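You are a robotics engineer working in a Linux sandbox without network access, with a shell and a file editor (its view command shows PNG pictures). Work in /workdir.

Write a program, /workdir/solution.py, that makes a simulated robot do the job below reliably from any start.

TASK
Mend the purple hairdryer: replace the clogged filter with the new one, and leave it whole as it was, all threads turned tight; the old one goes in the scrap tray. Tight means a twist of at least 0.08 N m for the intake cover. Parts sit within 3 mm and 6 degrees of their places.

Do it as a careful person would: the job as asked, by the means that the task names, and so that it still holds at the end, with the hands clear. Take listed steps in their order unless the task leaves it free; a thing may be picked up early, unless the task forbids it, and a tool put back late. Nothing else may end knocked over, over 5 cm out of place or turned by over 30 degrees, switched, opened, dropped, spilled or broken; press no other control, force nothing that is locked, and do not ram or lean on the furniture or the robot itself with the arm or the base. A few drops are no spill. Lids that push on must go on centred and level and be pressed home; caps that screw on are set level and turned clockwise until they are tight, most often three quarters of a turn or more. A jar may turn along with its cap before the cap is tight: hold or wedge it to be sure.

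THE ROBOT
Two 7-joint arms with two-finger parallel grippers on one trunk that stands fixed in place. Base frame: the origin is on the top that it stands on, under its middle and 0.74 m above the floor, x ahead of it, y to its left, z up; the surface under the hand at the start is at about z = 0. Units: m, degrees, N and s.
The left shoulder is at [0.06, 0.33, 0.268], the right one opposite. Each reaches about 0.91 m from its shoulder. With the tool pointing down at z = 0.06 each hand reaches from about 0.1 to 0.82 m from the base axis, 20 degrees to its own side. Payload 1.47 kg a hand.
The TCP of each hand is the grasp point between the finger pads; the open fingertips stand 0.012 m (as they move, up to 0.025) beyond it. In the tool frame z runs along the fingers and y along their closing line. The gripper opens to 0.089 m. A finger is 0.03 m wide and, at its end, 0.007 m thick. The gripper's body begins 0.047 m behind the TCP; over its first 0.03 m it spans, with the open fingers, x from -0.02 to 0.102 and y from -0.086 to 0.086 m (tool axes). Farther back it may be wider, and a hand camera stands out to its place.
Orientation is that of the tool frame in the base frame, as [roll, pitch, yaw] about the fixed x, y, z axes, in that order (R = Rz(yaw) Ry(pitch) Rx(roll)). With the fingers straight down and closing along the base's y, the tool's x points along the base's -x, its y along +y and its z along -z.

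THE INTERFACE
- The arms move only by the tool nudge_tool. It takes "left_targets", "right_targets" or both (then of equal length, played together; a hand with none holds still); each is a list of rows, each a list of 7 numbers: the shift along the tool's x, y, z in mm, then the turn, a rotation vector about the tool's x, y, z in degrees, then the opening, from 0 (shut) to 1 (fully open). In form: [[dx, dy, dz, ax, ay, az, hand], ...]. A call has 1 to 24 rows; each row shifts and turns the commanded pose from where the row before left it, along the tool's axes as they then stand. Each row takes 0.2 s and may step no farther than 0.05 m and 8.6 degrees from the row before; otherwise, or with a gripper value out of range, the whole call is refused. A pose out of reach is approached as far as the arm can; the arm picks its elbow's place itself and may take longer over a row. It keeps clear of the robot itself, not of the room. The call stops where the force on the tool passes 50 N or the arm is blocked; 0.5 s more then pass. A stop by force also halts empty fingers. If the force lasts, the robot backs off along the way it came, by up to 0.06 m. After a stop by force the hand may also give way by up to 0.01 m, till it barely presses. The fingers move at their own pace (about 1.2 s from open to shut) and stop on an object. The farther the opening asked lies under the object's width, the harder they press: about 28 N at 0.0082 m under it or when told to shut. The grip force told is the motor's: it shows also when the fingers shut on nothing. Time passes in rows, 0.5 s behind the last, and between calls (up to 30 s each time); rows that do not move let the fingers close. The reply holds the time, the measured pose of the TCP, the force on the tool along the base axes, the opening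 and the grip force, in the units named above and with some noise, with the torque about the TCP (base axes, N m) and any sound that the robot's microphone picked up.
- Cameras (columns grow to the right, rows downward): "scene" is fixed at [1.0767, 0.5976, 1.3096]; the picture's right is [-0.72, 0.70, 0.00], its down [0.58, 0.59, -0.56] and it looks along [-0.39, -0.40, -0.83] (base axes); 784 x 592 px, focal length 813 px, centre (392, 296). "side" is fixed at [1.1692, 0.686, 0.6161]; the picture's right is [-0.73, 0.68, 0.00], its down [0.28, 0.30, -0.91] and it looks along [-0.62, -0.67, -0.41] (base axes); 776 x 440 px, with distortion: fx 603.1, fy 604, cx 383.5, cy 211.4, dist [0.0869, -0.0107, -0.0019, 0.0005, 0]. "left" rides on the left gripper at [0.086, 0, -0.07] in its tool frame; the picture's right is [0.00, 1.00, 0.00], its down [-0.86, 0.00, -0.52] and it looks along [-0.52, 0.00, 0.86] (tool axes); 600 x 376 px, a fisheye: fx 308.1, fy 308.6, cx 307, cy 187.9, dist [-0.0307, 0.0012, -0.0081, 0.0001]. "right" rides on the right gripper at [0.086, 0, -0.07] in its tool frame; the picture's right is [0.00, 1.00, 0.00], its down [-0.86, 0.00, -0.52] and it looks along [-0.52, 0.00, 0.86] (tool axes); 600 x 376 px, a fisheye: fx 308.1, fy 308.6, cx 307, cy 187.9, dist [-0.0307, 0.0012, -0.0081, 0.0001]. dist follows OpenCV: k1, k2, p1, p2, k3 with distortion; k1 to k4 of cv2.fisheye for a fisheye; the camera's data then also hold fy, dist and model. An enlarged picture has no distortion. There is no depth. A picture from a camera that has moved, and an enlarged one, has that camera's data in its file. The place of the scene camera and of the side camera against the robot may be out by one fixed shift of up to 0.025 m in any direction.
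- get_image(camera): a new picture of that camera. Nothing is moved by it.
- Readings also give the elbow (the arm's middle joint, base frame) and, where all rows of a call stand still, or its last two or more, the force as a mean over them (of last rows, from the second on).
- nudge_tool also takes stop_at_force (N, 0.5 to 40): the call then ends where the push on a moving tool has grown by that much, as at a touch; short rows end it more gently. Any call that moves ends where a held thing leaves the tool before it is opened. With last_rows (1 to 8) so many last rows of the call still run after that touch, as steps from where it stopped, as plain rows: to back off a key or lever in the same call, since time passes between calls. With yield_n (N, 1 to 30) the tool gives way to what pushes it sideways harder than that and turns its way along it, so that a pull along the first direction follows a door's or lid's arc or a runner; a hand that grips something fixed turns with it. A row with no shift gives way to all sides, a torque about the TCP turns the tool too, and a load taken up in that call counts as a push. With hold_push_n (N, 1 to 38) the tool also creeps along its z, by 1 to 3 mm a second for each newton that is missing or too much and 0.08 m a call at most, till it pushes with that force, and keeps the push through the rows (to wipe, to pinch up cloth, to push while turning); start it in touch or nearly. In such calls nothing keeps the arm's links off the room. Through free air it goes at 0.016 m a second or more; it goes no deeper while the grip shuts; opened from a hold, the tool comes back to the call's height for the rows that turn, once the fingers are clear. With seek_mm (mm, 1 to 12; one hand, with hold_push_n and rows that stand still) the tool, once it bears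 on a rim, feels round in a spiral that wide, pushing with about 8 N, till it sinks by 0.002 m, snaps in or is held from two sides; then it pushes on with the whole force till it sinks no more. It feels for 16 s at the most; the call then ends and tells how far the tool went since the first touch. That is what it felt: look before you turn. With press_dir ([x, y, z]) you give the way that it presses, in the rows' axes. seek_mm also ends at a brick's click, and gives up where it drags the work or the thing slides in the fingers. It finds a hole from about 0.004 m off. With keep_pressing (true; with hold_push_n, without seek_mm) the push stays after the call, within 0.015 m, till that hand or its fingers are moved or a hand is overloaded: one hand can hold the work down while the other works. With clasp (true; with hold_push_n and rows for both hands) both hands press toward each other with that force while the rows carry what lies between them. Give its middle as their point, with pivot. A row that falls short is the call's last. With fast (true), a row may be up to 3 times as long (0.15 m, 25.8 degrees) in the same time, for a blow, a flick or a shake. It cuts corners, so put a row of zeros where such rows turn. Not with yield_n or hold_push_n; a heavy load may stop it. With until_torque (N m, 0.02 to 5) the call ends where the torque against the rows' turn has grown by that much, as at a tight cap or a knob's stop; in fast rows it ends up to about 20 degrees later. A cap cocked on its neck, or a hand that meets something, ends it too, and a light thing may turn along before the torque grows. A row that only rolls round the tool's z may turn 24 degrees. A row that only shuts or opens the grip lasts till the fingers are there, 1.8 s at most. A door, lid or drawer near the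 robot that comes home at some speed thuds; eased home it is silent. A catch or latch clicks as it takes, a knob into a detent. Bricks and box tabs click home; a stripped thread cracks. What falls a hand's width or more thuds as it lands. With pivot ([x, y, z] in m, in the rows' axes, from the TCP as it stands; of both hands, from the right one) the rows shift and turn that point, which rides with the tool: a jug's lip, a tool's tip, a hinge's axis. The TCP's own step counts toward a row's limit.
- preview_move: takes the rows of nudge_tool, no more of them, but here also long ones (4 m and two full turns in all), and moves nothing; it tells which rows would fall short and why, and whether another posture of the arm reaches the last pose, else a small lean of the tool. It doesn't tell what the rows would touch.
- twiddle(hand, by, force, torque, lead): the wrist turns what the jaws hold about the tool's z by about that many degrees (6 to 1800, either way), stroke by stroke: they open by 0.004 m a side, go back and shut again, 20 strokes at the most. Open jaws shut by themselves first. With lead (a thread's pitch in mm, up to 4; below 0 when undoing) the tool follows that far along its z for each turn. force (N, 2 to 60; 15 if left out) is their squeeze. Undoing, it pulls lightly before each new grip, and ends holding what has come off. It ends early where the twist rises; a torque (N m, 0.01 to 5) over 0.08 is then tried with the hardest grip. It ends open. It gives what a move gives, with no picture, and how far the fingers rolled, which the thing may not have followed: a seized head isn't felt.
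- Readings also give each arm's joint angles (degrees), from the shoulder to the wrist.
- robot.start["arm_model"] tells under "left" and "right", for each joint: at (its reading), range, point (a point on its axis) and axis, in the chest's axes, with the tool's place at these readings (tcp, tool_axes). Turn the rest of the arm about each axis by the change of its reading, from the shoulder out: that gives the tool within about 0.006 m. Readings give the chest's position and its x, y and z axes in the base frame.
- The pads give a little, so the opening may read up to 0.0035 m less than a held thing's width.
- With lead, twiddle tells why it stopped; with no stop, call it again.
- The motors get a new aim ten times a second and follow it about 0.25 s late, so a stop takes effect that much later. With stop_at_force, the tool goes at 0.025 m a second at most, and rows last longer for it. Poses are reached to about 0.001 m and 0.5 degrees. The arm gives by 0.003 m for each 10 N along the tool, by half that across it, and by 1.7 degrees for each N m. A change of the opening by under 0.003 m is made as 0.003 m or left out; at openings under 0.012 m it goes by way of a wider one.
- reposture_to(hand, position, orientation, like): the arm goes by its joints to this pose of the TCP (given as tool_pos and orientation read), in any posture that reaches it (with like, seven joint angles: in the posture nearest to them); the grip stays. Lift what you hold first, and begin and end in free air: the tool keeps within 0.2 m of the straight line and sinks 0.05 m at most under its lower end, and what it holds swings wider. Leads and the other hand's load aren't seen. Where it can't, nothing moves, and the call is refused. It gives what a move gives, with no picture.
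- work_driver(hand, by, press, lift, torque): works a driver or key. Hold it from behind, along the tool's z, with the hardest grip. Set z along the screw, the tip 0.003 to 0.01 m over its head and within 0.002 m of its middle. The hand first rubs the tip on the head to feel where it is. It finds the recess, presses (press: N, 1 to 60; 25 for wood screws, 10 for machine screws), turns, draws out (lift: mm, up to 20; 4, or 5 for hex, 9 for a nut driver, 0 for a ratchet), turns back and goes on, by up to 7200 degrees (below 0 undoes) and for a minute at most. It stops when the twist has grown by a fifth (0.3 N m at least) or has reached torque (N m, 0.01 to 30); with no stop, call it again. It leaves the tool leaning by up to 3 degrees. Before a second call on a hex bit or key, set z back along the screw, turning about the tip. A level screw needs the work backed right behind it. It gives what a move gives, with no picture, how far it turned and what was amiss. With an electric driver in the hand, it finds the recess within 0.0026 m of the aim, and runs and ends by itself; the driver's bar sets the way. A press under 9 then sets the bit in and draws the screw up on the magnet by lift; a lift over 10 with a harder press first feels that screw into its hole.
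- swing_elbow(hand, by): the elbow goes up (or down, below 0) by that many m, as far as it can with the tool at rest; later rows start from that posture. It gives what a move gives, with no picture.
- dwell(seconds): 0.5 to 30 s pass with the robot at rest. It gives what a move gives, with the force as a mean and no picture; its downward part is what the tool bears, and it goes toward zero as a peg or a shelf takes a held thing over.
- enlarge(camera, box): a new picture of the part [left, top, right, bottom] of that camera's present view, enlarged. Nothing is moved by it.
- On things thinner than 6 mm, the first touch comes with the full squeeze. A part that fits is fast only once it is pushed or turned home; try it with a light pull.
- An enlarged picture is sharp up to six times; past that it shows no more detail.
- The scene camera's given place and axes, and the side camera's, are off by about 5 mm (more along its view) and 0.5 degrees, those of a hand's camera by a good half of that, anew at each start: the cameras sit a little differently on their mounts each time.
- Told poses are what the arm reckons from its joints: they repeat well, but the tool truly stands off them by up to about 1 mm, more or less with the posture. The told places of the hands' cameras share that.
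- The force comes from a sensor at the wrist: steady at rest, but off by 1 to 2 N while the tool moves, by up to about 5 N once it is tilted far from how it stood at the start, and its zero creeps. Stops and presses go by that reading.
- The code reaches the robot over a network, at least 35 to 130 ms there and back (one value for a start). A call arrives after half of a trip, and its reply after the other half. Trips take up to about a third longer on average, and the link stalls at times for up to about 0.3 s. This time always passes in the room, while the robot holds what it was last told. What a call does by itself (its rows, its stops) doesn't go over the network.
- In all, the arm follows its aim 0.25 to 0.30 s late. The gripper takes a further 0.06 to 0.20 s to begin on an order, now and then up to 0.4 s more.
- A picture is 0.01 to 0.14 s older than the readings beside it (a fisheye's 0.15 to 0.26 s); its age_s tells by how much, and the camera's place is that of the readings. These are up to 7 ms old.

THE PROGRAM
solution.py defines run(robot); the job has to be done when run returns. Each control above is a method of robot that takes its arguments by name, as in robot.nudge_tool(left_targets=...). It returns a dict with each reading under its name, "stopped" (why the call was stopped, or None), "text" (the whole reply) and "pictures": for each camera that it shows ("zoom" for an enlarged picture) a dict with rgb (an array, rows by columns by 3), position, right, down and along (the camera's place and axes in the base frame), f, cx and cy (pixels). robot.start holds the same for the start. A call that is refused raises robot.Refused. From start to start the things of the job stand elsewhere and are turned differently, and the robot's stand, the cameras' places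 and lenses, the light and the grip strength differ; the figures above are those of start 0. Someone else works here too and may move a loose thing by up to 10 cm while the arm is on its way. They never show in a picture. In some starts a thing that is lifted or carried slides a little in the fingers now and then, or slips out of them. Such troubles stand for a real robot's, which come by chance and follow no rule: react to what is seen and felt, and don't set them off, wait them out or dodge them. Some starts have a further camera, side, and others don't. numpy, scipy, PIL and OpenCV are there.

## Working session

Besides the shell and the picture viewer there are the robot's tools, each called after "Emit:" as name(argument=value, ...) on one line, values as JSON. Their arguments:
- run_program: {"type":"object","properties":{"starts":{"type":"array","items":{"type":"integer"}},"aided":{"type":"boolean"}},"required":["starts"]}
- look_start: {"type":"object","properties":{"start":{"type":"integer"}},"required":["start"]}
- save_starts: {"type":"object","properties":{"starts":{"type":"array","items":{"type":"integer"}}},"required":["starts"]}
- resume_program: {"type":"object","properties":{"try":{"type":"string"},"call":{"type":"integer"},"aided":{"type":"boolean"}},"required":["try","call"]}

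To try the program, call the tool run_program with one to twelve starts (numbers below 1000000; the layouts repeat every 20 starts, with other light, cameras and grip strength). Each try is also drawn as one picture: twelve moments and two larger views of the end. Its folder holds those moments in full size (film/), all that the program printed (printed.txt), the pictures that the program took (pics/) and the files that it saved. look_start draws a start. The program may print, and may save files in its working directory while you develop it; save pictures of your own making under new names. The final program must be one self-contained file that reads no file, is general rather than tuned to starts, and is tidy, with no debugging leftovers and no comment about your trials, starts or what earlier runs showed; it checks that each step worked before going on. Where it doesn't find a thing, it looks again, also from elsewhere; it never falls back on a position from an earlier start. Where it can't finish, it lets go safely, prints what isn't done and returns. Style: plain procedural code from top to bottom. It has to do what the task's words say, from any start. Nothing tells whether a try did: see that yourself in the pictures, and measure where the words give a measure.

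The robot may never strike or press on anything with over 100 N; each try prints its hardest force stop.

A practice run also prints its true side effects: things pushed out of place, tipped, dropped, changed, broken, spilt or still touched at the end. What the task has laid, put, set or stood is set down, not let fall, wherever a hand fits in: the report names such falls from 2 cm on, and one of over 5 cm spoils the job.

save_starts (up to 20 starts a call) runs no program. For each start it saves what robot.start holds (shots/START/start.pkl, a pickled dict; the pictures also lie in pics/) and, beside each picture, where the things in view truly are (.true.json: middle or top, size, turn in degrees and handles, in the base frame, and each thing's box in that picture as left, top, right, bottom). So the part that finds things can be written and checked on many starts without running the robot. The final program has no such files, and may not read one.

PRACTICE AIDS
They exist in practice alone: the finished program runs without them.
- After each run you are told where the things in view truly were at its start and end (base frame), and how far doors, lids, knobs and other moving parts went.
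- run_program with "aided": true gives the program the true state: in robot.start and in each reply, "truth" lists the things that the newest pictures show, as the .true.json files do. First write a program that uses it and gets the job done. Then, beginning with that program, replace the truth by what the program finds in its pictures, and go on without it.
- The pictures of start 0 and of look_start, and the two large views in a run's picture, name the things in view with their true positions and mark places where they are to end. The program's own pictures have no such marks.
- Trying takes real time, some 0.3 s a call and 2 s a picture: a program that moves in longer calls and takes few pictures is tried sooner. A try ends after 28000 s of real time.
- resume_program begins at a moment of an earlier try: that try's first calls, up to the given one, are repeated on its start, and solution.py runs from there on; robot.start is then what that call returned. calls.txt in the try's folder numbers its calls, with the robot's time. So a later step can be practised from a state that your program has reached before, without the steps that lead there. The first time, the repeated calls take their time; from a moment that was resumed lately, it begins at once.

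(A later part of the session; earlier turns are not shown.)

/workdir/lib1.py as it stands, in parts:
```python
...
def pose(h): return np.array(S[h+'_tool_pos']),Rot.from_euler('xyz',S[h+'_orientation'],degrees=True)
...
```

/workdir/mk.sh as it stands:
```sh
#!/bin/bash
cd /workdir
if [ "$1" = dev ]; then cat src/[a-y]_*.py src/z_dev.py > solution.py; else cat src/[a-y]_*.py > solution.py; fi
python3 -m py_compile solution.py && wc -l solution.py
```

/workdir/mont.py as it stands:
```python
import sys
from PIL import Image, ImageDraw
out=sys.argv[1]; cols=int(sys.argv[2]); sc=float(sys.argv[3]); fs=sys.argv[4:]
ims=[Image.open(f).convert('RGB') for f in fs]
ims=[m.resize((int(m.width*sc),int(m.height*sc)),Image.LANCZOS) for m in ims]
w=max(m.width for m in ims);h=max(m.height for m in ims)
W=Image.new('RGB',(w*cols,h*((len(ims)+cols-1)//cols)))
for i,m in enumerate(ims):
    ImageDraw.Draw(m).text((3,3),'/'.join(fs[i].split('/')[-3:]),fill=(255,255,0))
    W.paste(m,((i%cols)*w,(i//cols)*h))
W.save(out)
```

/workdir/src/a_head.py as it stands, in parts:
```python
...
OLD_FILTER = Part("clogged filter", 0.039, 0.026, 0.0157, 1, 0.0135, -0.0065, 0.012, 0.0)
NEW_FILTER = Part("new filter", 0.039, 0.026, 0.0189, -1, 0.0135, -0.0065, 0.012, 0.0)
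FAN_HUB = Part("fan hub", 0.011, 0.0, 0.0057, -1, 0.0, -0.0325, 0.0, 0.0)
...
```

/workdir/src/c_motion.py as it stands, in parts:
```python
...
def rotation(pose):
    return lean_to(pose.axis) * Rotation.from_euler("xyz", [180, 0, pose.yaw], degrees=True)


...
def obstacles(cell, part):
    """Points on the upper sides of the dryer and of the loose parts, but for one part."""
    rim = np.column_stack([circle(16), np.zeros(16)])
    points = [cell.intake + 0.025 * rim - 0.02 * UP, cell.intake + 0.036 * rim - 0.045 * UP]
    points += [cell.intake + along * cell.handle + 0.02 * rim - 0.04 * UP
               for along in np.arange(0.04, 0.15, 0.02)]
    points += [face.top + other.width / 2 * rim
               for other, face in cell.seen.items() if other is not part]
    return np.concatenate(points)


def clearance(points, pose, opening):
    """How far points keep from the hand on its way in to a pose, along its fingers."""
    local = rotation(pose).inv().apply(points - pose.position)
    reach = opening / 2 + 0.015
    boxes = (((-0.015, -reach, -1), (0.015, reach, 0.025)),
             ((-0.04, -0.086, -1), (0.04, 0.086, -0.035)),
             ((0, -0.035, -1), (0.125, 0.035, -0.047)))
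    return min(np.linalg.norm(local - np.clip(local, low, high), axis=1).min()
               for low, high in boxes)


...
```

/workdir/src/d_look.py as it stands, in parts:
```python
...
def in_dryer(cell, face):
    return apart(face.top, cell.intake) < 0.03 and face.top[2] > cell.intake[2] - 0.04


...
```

Emit:
run_program(starts=[0], aided=true)

```text
start 0: the program ran to its end; ended at 97 s after 65 calls; force stops 0; side effects: none; picture: runs/012_start0/film.png
truly, at the start (base frame, m): new filter middle [0.694, 0.079, 0.021], turned 180.0 degrees; intake cover middle [0.553, 0.064, 0.173], turned 180.0 degrees; scrap top [0.149, 0.096, 0.004], turned 154.0 degrees; purple hairdryer middle [0.491, 0.064, 0.093], turned 180.0 degrees; dryer holder middle [0.509, 0.064, 0.07], turned -180.0 degrees; dryer service board middle [0.584, -0.031, 0.004], turned -180.0 degrees; scrap tray middle [0.149, 0.096, 0.012], turned 154.0 degrees
truly, at the end (base frame, m): new filter middle [0.694, 0.079, 0.021], turned 180.0 degrees; intake cover middle [0.553, 0.064, 0.173], turned -180.0 degrees; scrap top [0.149, 0.096, 0.004], turned 154.0 degrees
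0.3  65.5 186.9] tilt 0.4 n 90 true [0.553, 0.064, 0.173] top 0.189 tilt 0 err [-2.7  1.5 -2.1] 0.0s
    13 21s intake cover [550.7  65.5 187.3] tilt 0.4 n 90 true [0.553, 0.064, 0.173] top 0.189 tilt 0 err [-2.3  1.5 -1.7] 0.0s
    # 15 nudge_tool right [0.5511, 0.066, 0.2131] F [-0.6, -0.1, 0.9] T [0.0, -0.03, 0.0] w 0.0 ['stopped in row 17 (right hand): the force on the tool changed by as much as was asked; the commanded']
    19 33s intake cover [556.   66.2 186.8] tilt 0.6 n 90 true [0.553, 0.064, 0.173] top 0.189 tilt 0 err [ 3.   2.2 -2.2] 0.0s
    22 37s intake cover [551.9  67.7 187. ] tilt 0.3 n 90 true [0.553, 0.064, 0.173] top 0.189 tilt 0 err [-1.1  3.7 -2. ] 0.0s
    25 40s intake cover [550.9  63.2 186.9] tilt 0.3 n 90 true [0.553, 0.064, 0.173] top 0.189 tilt 0 err [-2.1 -0.8 -2.1] 0.0s
    28 44s intake cover [555.4  61.9 186.6] tilt 0.4 n 90 true [0.553, 0.064, 0.173] top 0.189 tilt 0 err [ 2.4 -2.1 -2.4] 0.0s
    cal right [553.5  64.7 188.1] [ 2.  -0.6 -2.2] [0.1 0.2 0.1] handle 175.0
    33 56s intake cover [551.6  66.5 192.8] tilt 0.6 n 90 true [0.553, 0.064, 0.173] top 0.189 tilt 0 err [-1.4  2.5  3.8] 0.1s
    # 35 nudge_tool left [0.5522, 0.0666, 0.2145] F [-0.2, 0.0, 0.3] T [0.0, -0.04, 0.01] w 0.0 ['stopped in row 21 (left hand): the force on the tool changed by as much as was asked; the commanded ']
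    39 68s intake cover [556.5  64.  191.1] tilt 0.7 n 90 true [0.553, 0.064, 0.173] top 0.189 tilt 0 err [ 3.5 -0.   2.1] 0.1s
    42 72s intake cover [553.3  67.1 191.7] tilt 0.4 n 90 true [0.553, 0.064, 0.173] top 0.189 tilt 0 err [0.3 3.1 2.7] 0.0s
    45 76s intake cover [550.2  64.6 191.3] tilt 0.5 n 90 true [0.553, 0.064, 0.173] top 0.189 tilt 0 err [-2.8  0.6  2.3] 0.0s
    48 80s intake cover [553.3  61.3 191.8] tilt 0.7 n 90 true [0.553, 0.064, 0.173] top 0.189 tilt 0 err [ 0.3 -2.7  2.8] 0.1s
    cal left [553.3  64.2 189.5] [ 1.6 -2.9  0. ] [ 0.2 -0.2 -0.1] handle 180.0
    54 83s new filter [695.3  81.2  44.5] tilt 1.4 n 90 true [0.694, 0.079, 0.021] top 0.034 tilt 0 err [ 1.3  2.2 10.5] 0.0s
Done: find the dryer, the new filter and the tray
    63 92s intake cover [553.4  64.4 189.4] tilt 0.6 n 90 true [0.553, 0.064, 0.173] top 0.189 tilt 0 err [0.4 0.4 0.4] 0.1s
Stopped, because neither hand reaches the intake cover.
Not done: unscrew the intake cover; lift off the lint screen; lay the clogged filter in the scrap tray; put in the new filter; put back the lint screen; put back the intake cover; tighten the intake cover
```

```bash
cd /workdir && python3 - <<'E'
s=open('src/c_motion.py').read()
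s=s.replace('''               for other, face in cell.seen.items() if other is not part]
''','''               for other, face in cell.seen.items()
               if other is not part and not in_dryer(cell, face)]
''')
s=s.replace('''    local = rotation(pose).inv().apply(points - pose.position)
''','''    if pose.position[2] > points[:, 2].max() + 0.01:
        return np.inf
    local = rotation(pose).inv().apply(points - pose.position)
''')
open('src/c_motion.py','w').write(s)
E
sed -i 's/0.039, 0.026, 0.0189/0.039, 0.026, 0.0194/' src/a_head.py; ./mk.sh dev; ls runs/012_start0/pics | grep zoom.png | tail -3;  python3 mont.py m.png 2 1 runs/012_start0/pics/054_zoom.png runs/008_start5/pics/094_zoom.png
```

```text
1142 solution.py
059_zoom.png
065_zoom.png
075_zoom.pngTraceback (most recent call last):
  File "/workdir/mont.py", line 4, in <module>
    ims=[Image.open(f).convert('RGB') for f in fs]
         ~~~~~~~~~~^^^
    fp = builtins.open(filename, "rb")
FileNotFoundError: [Errno 2] No such file or directory: 'runs/012_start0/pics/054_zoom.png'
```

View /workdir/m.png

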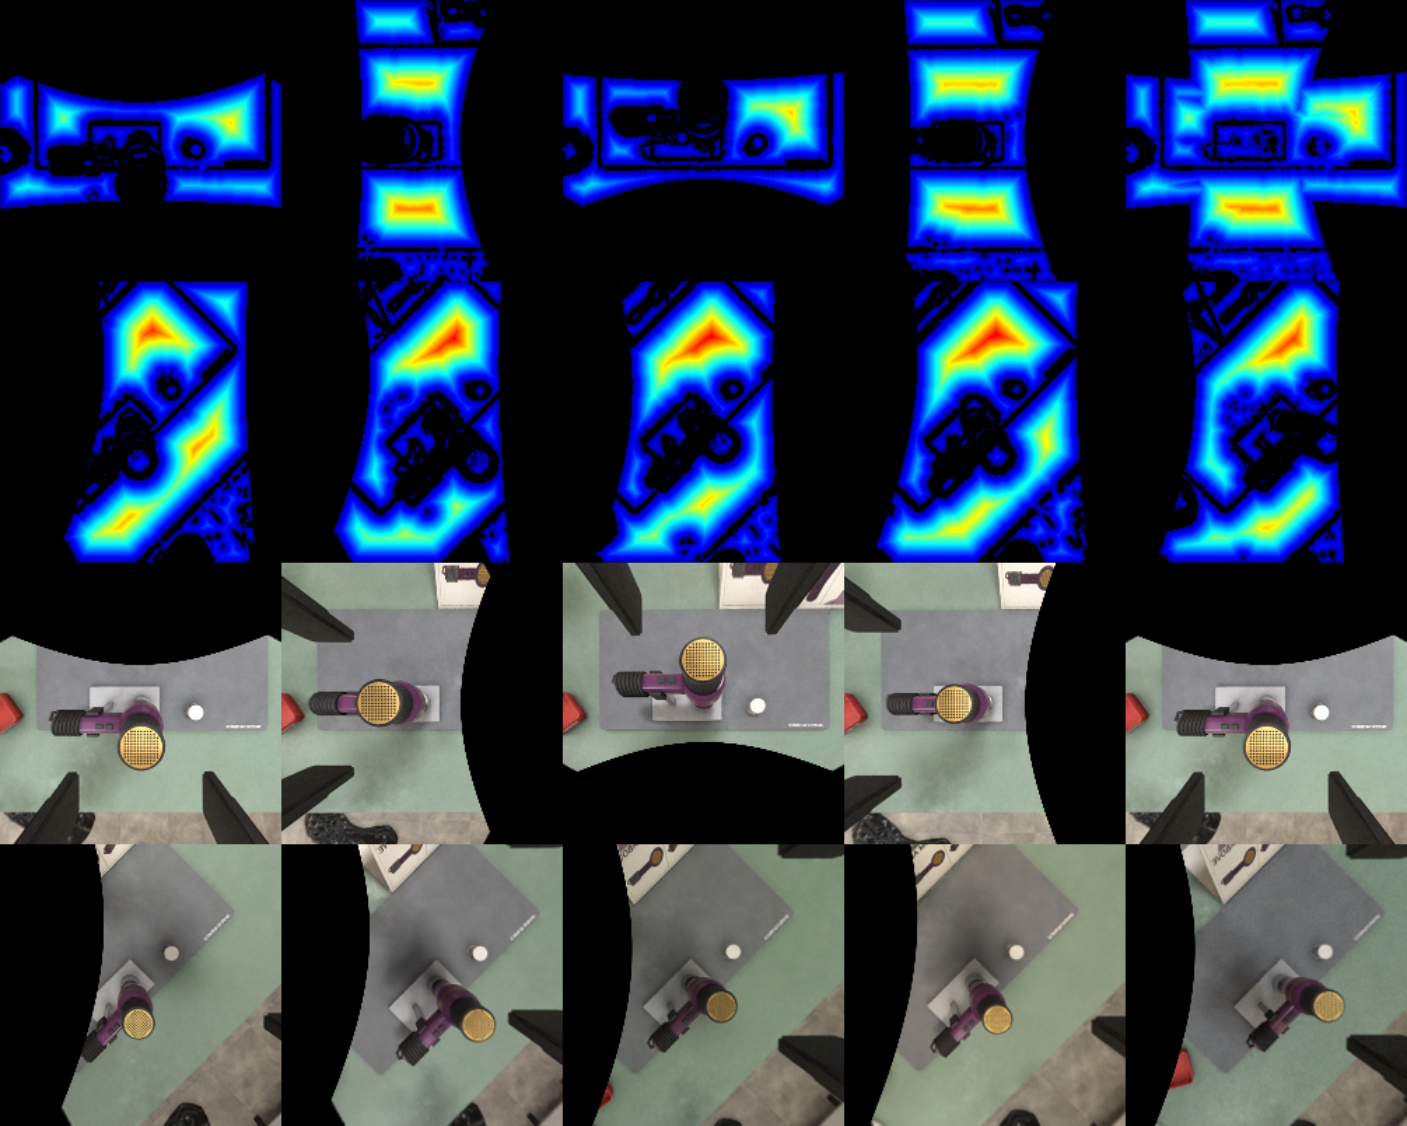

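Emit:
run_program(starts=[0], aided=true)

```text
start 0: the program ran to its end; ended at 292 s after 218 calls; force stops 0; side effects: none; picture: runs/013_start0/film.png
truly, at the start (base frame, m): new filter middle [0.694, 0.079, 0.021], turned 180.0 degrees; intake cover middle [0.553, 0.064, 0.173], turned 180.0 degrees; scrap top [0.149, 0.096, 0.004], turned 154.0 degrees; purple hairdryer middle [0.491, 0.064, 0.093], turned 180.0 degrees; dryer holder middle [0.509, 0.064, 0.07], turned -180.0 degrees; dryer service board middle [0.584, -0.031, 0.004], turned -180.0 degrees; scrap tray middle [0.149, 0.096, 0.012], turned 154.0 degrees
truly, at the end (base frame, m): new filter middle [0.438, -0.105, 0.021], turned 70.0 degrees; lint screen middle [0.56, 0.257, 0.006], turned -160.0 degrees; intake cover middle [0.353, -0.048, 0.024], turned -144.0 degrees; clogged filter middle [0.15, 0.097, 0.017], turned 136.0 degrees; scrap top [0.149, 0.096, 0.004], turned 154.0 degrees
0s fan hub [554.6  63.1 159.9] tilt 0.9 n 90 true [0.491, 0.063, 0.093] top 0.168 tilt 0 0.0s
    181 270s new filter None true [0.555, 0.063, 0.244] top 0.258 tilt 1 0.1s
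  trying again: the new filter is not seen between the fingers
    184 272s fan hub [554.4  63.2 159.4] tilt 1.0 n 90 true [0.491, 0.063, 0.093] top 0.168 tilt 0 0.0s
    185 272s new filter None true [0.554, 0.063, 0.244] top 0.257 tilt 0 0.1s
  trying again: the new filter is not seen between the fingers
    188 274s fan hub [554.4  63.2 159.5] tilt 1.0 n 90 true [0.491, 0.063, 0.093] top 0.168 tilt 0 0.0s
    189 274s new filter None true [0.554, 0.063, 0.244] top 0.257 tilt 0 0.1s
  trying again: the new filter is not seen between the fingers
    192 275s fan hub [554.3  63.2 159.1] tilt 0.3 n 90 true [0.491, 0.063, 0.093] top 0.168 tilt 0 0.0s
    193 275s new filter None true [0.554, 0.063, 0.244] top 0.258 tilt 1 0.2s
  trying again: the new filter is not seen between the fingers
    196 277s fan hub [554.4  63.1 159.3] tilt 0.8 n 90 true [0.491, 0.063, 0.093] top 0.168 tilt 0 0.0s
    197 277s new filter None true [0.554, 0.063, 0.244] top 0.257 tilt 0 0.1s
  trying again: the new filter is not seen between the fingers
    200 279s fan hub [554.5  63.5 159. ] tilt 0.7 n 90 true [0.491, 0.063, 0.093] top 0.168 tilt 0 0.0s
    201 279s new filter None true [0.554, 0.062, 0.244] top 0.257 tilt 1 0.2s
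  trying again: the new filter is not seen between the fingers
    204 281s fan hub [554.4  62.8 159.7] tilt 0.9 n 90 true [0.491, 0.063, 0.093] top 0.168 tilt 0 0.1s
    205 281s new filter None true [0.554, 0.063, 0.244] top 0.257 tilt 0 0.2s
  trying again: the new filter is not seen between the fingers
    208 283s fan hub [554.5  63.2 159.3] tilt 0.7 n 90 true [0.491, 0.063, 0.093] top 0.168 tilt 0 0.0s
    209 283s new filter None true [0.555, 0.062, 0.244] top 0.257 tilt 0 0.2s
  trying again: the new filter is not seen between the fingers
    212 284s fan hub [554.5  63.2 159.3] tilt 0.9 n 90 true [0.491, 0.063, 0.093] top 0.168 tilt 0 0.0s
    213 284s new filter None true [0.554, 0.063, 0.245] top 0.258 tilt 1 0.2s
  trying again: the new filter is not seen between the fingers
Stopped, because too many attempts have failed.
    217 288s new filter None true [0.502, -0.077, 0.244] top 0.257 tilt 0 0.2s
  while letting go: the new filter is not seen between the fingers
Not done: put in the new filter; put back the lint screen; put back the intake cover; tighten the intake cover
```

```bash
cd /workdir && sed -n '16,75p' runs/013_start0/printed.txt | cut -c1-210 | sed 's/stopped in row [0-9]* (.* hand): the force on the tool changed.*/TOUCH/' ; ls runs/013_start0 runs/013_start0/pics | grep -v json | tr '\n' ' '
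```

```text
    54 83s new filter [695.3  80.5  37.3] tilt 1.2 n 90 true [0.694, 0.079, 0.021] top 0.034 tilt 0 err [1.3 1.5 3.3] 0.0s
Done: find the dryer, the new filter and the tray
    63 92s intake cover [553.   64.4 189.9] tilt 0.5 n 90 true [0.553, 0.064, 0.173] top 0.189 tilt 0 err [-0.   0.4  0.9] 0.0s
    66 94s intake cover [553.4  64.  189.6] tilt 0.7 n 90 true [0.553, 0.064, 0.173] top 0.189 tilt 0 err [0.4 0.  0.6] 0.0s
    70 99s intake cover [553.4  64.2 189.4] tilt 0.7 n 90 true [0.553, 0.064, 0.173] top 0.189 tilt 0 err [0.4 0.2 0.4] 0.0s
    # 72 twiddle left [0.5536, 0.0649, 0.1958] F [0.2, -0.2, -0.7] T [0.02, 0.02, 0.0] w 0.0569 ['fingers rolled: -610.0', 'strokes: 4', 'stopped: it has come off its thread and is still held']
    78 154s intake cover [469.6 -80.5 272.8] tilt 0.2 n 90 true [0.469, -0.081, 0.256] top 0.273 tilt 0 err [ 0.6  0.5 -0.2] 0.0s
    82 162s intake cover [353.5 -47.9  50.5] tilt 0.1 n 90 true [0.353, -0.048, 0.034] top 0.05 tilt 0 err [0.5 0.1 0.5] 0.0s
    # 83 nudge_tool left [0.3537, -0.0486, 0.0377] F [-0.1, 0.1, 0.3] T [0.03, 0.02, 0.01] w 0.0569 ['TOUCH
    lowered intake cover [353.2 -47.9  36.5] 4.3
    88 171s intake cover [354.3 -48.8  42.9] tilt 0.3 n 90 true [0.353, -0.048, 0.024] top 0.041 tilt 0 err [ 1.3 -0.8  1.9] 0.0s
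Done: unscrew the intake cover
    91 174s lint screen [553.8  62.7 188.2] tilt 0.5 n 90 true [0.552, 0.064, 0.178] top 0.184 tilt 0 err [ 1.8 -1.3  4.2] 0.0s
    94 176s lint screen [553.5  63.  186.6] tilt 0.5 n 90 true [0.552, 0.064, 0.178] top 0.184 tilt 0 err [ 1.5 -1.   2.6] 0.0s
    98 181s lint screen [553.6  63.2 185.8] tilt 0.4 n 90 true [0.552, 0.064, 0.178] top 0.184 tilt 0 err [ 1.6 -0.8  1.8] 0.1s
    104 188s lint screen [553.4 256.4 256.9] tilt 0.8 n 90 true [0.552, 0.257, 0.249] top 0.256 tilt 1 err [ 1.4 -0.6  0.9] 0.0s
    107 190s lint screen [561.2 256.8  29.6] tilt 1.0 n 89 true [0.56, 0.257, 0.022] top 0.028 tilt 1 err [ 1.2 -0.2  1.6] 0.0s
    # 111 nudge_tool left [0.5613, 0.256, 0.0278] F [0.3, -0.4, 0.4] T [0.04, 0.05, 0.01] w 0.0454 ['TOUCH
    lowered lint screen [561.2 256.1  16.3] -2.0
    116 203s lint screen [561.5 256.   18.5] tilt 0.4 n 90 true [0.56, 0.257, 0.006] top 0.012 tilt 0 err [ 1.5 -1.   6.5] 0.0s
Done: lift off the lint screen
    119 205s clogged filter [553.7  63.3 184.8] tilt 0.5 n 90 true [0.553, 0.064, 0.169] top 0.182 tilt 0 err [ 0.7 -0.7  2.8] 0.0s
    122 207s clogged filter [553.5  63.3 183.9] tilt 0.5 n 90 true [0.553, 0.064, 0.169] top 0.182 tilt 0 err [ 0.5 -0.7  1.9] 0.0s
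    126 212s clogged filter [553.6  63.5 183.6] tilt 0.5 n 90 true [0.553, 0.064, 0.169] top 0.182 tilt 0 err [ 0.6 -0.5  1.6] 0.0s
    135 222s clogged filter [150.2  94.5 255.6] tilt 4.9 n 63 true [0.15, 0.096, 0.24] top 0.253 tilt 0 err [ 0.2 -1.5  2.6] 0.0s
    138 225s clogged filter [151.   95.8  60.8] tilt 3.5 n 64 true [0.15, 0.097, 0.045] top 0.06 tilt 5 err [ 1.  -1.2  0.8] 0.0s
    # 142 nudge_tool left [0.1514, 0.0975, 0.049] F [0.0, 0.2, -0.1] T [-0.04, 0.0, 0.02] w 0.0389 ['TOUCH
    lowered clogged filter [150.  96.  30.] 4.1
    147 239s clogged filter [150.   95.1  34. ] tilt 0.1 n 90 true [0.15, 0.097, 0.017] top 0.03 tilt 0 err [-0.  -1.9  4. ] 0.0s
Done: lay the clogged filter in the scrap tray
    153 245s new filter [695.1  78.1  37.6] tilt 0.6 n 89 true [0.694, 0.079, 0.021] top 0.034 tilt 0 err [ 1.1 -0.9  3.6] 0.0s
    156 249s new filter [695.9  78.5  35.3] tilt 1.1 n 90 true [0.694, 0.079, 0.021] top 0.034 tilt 0 err [ 1.9 -0.5  1.3] 0.0s
    160 254s new filter [694.6  79.4  32.6] tilt 3.2 n 83 true [0.694, 0.079, 0.021] top 0.034 tilt 0 err [ 0.6  0.4 -1.4] 0.0s
    168 264s fan hub [554.4  63.1 159.5] tilt 0.6 n 90 true [0.491, 0.063, 0.093] top 0.168 tilt 0 0.0s
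    169 264s new filter None true [0.554, 0.062, 0.244] top 0.257 tilt 1 0.2s
  trying again: the new filter is not seen between the fingers
    172 266s fan hub [554.2  63.2 159.2] tilt 0.5 n 90 true [0.491, 0.063, 0.093] top 0.168 tilt 0 0.0s
    173 266s new filter None true [0.554, 0.062, 0.244] top 0.257 tilt 0 0.1s
  trying again: the new filter is not seen between the fingers
    176 268s fan hub [554.5  63.1 159.5] tilt 0.9 n 90 true [0.491, 0.063, 0.093] top 0.168 tilt 0 0.0s
    177 268s new filter None true [0.554, 0.063, 0.244] top 0.257 tilt 0 0.2s
  trying again: the new filter is not seen between the fingers
    180 270s fan hub [554.6  63.1 159.9] tilt 0.9 n 90 true [0.491, 0.063, 0.093] top 0.168 tilt 0 0.0s
    181 270s new filter None true [0.555, 0.063, 0.244] top 0.258 tilt 1 0.1s
  trying again: the new filter is not seen between the fingers
    184 272s fan hub [554.4  63.2 159.4] tilt 1.0 n 90 true [0.491, 0.063, 0.093] top 0.168 tilt 0 0.0s
    185 272s new filter None true [0.554, 0.063, 0.244] top 0.257 tilt 0 0.1s
  trying again: the new filter is not seen between the fingers
    188 274s fan hub [554.4  63.2 159.5] tilt 1.0 n 90 true [0.491, 0.063, 0.093] top 0.168 tilt 0 0.0s
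    189 274s new filter None true [0.554, 0.063, 0.244] top 0.257 tilt 0 0.1s
  trying again: the new filter is not seen between the fingers
    192 275s fan hub [554.3  63.2 159.1] tilt 0.3 n 90 true [0.491, 0.063, 0.093] top 0.168 tilt 0 0.0s
    193 275s new filter None true [0.554, 0.063, 0.244] top 0.258 tilt 1 0.2s
  trying again: the new filter is not seen between the fingers
    196 277s fan hub [554.4  63.1 159.3] tilt 0.8 n 90 true [0.491, 0.063, 0.093] top 0.168 tilt 0 0.0s
    197 277s new filter None true [0.554, 0.063, 0.244] top 0.257 tilt 0 0.1s
  trying again: the new filter is not seen between the fingers
    200 279s fan hub [554.5  63.5 159. ] tilt 0.7 n 90 true [0.491, 0.063, 0.093] top 0.168 tilt 0 0.0s
    201 279s new filter None true [0.554, 0.062, 0.244] top 0.257 tilt 1 0.2s
  trying again: the new filter is not seen between the fingers
runs/013_start0: calls.txt film film.png fits.pkl pics printed.txt solution.py  runs/013_start0/pics: 000_left.png 000_right.png 000_scene.png 000_side.png 007_right.png 008_scene.png 009_side.png 012_zoom.png 016_zoom.png 023_right.png 024_zoom.png 026_right.png 027_zoom.png 030_right.png 031_zoom.png 033_right.png 034_zoom.png 041_zoom.png 048_left.png 049_zoom.png 051_left.png 052_zoom.png 055_left.png 056_zoom.png 058_left.png 059_zoom.png 060_left.png 061_scene.png 062_side.png 065_zoom.png 066_left.png 067_scene.png 068_side.png 071_left.png 075_zoom.png 078_zoom.png 083_zoom.png 091_left.png 092_zoom.png 097_zoom.png 104_zoom.png 107_zoom.png 110_zoom.png 115_zoom.png 120_left.png 121_zoom.png 125_zoom.png 135_zoom.png 138_zoom.png 141_zoom.png 146_zoom.png 154_left.png 155_zoom.png 159_zoom.png 169_zoom.png 172_left.png 175_zoom.png 178_zoom.png 183_zoom.png 192_zoom.png 193_zoom.png 196_zoom.png 197_zoom.png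 200_zoom.png 201_zoom.png 204_zoom.png 205_zoom.png 208_zoom.png 209_zoom.png 212_zoom.png 213_zoom.png 216_zoom.png 217_zoom.png 220_zoom.png 221_zoom.png 225_zoom.png 226_zoom.png 229_zoom.png 230_zoom.png 233_zoom.png 234_zoom.png 237_zoom.png 238_zoom.png 241_left.png 242_zoom.png 
```

```bash
cd /workdir && P=runs/013_start0/pics; python3 mont.py m.png 4 0.55 $P/175_zoom.png $P/178_zoom.png $P/183_zoom.png $P/193_zoom.png $P/155_zoom.png $P/159_zoom.png $P/192_zoom.png $P/121_zoom.png; python3 -c "
from PIL import Image; print(Image.open('$P/193_zoom.png').size)"
```

```text
(600, 600)
```

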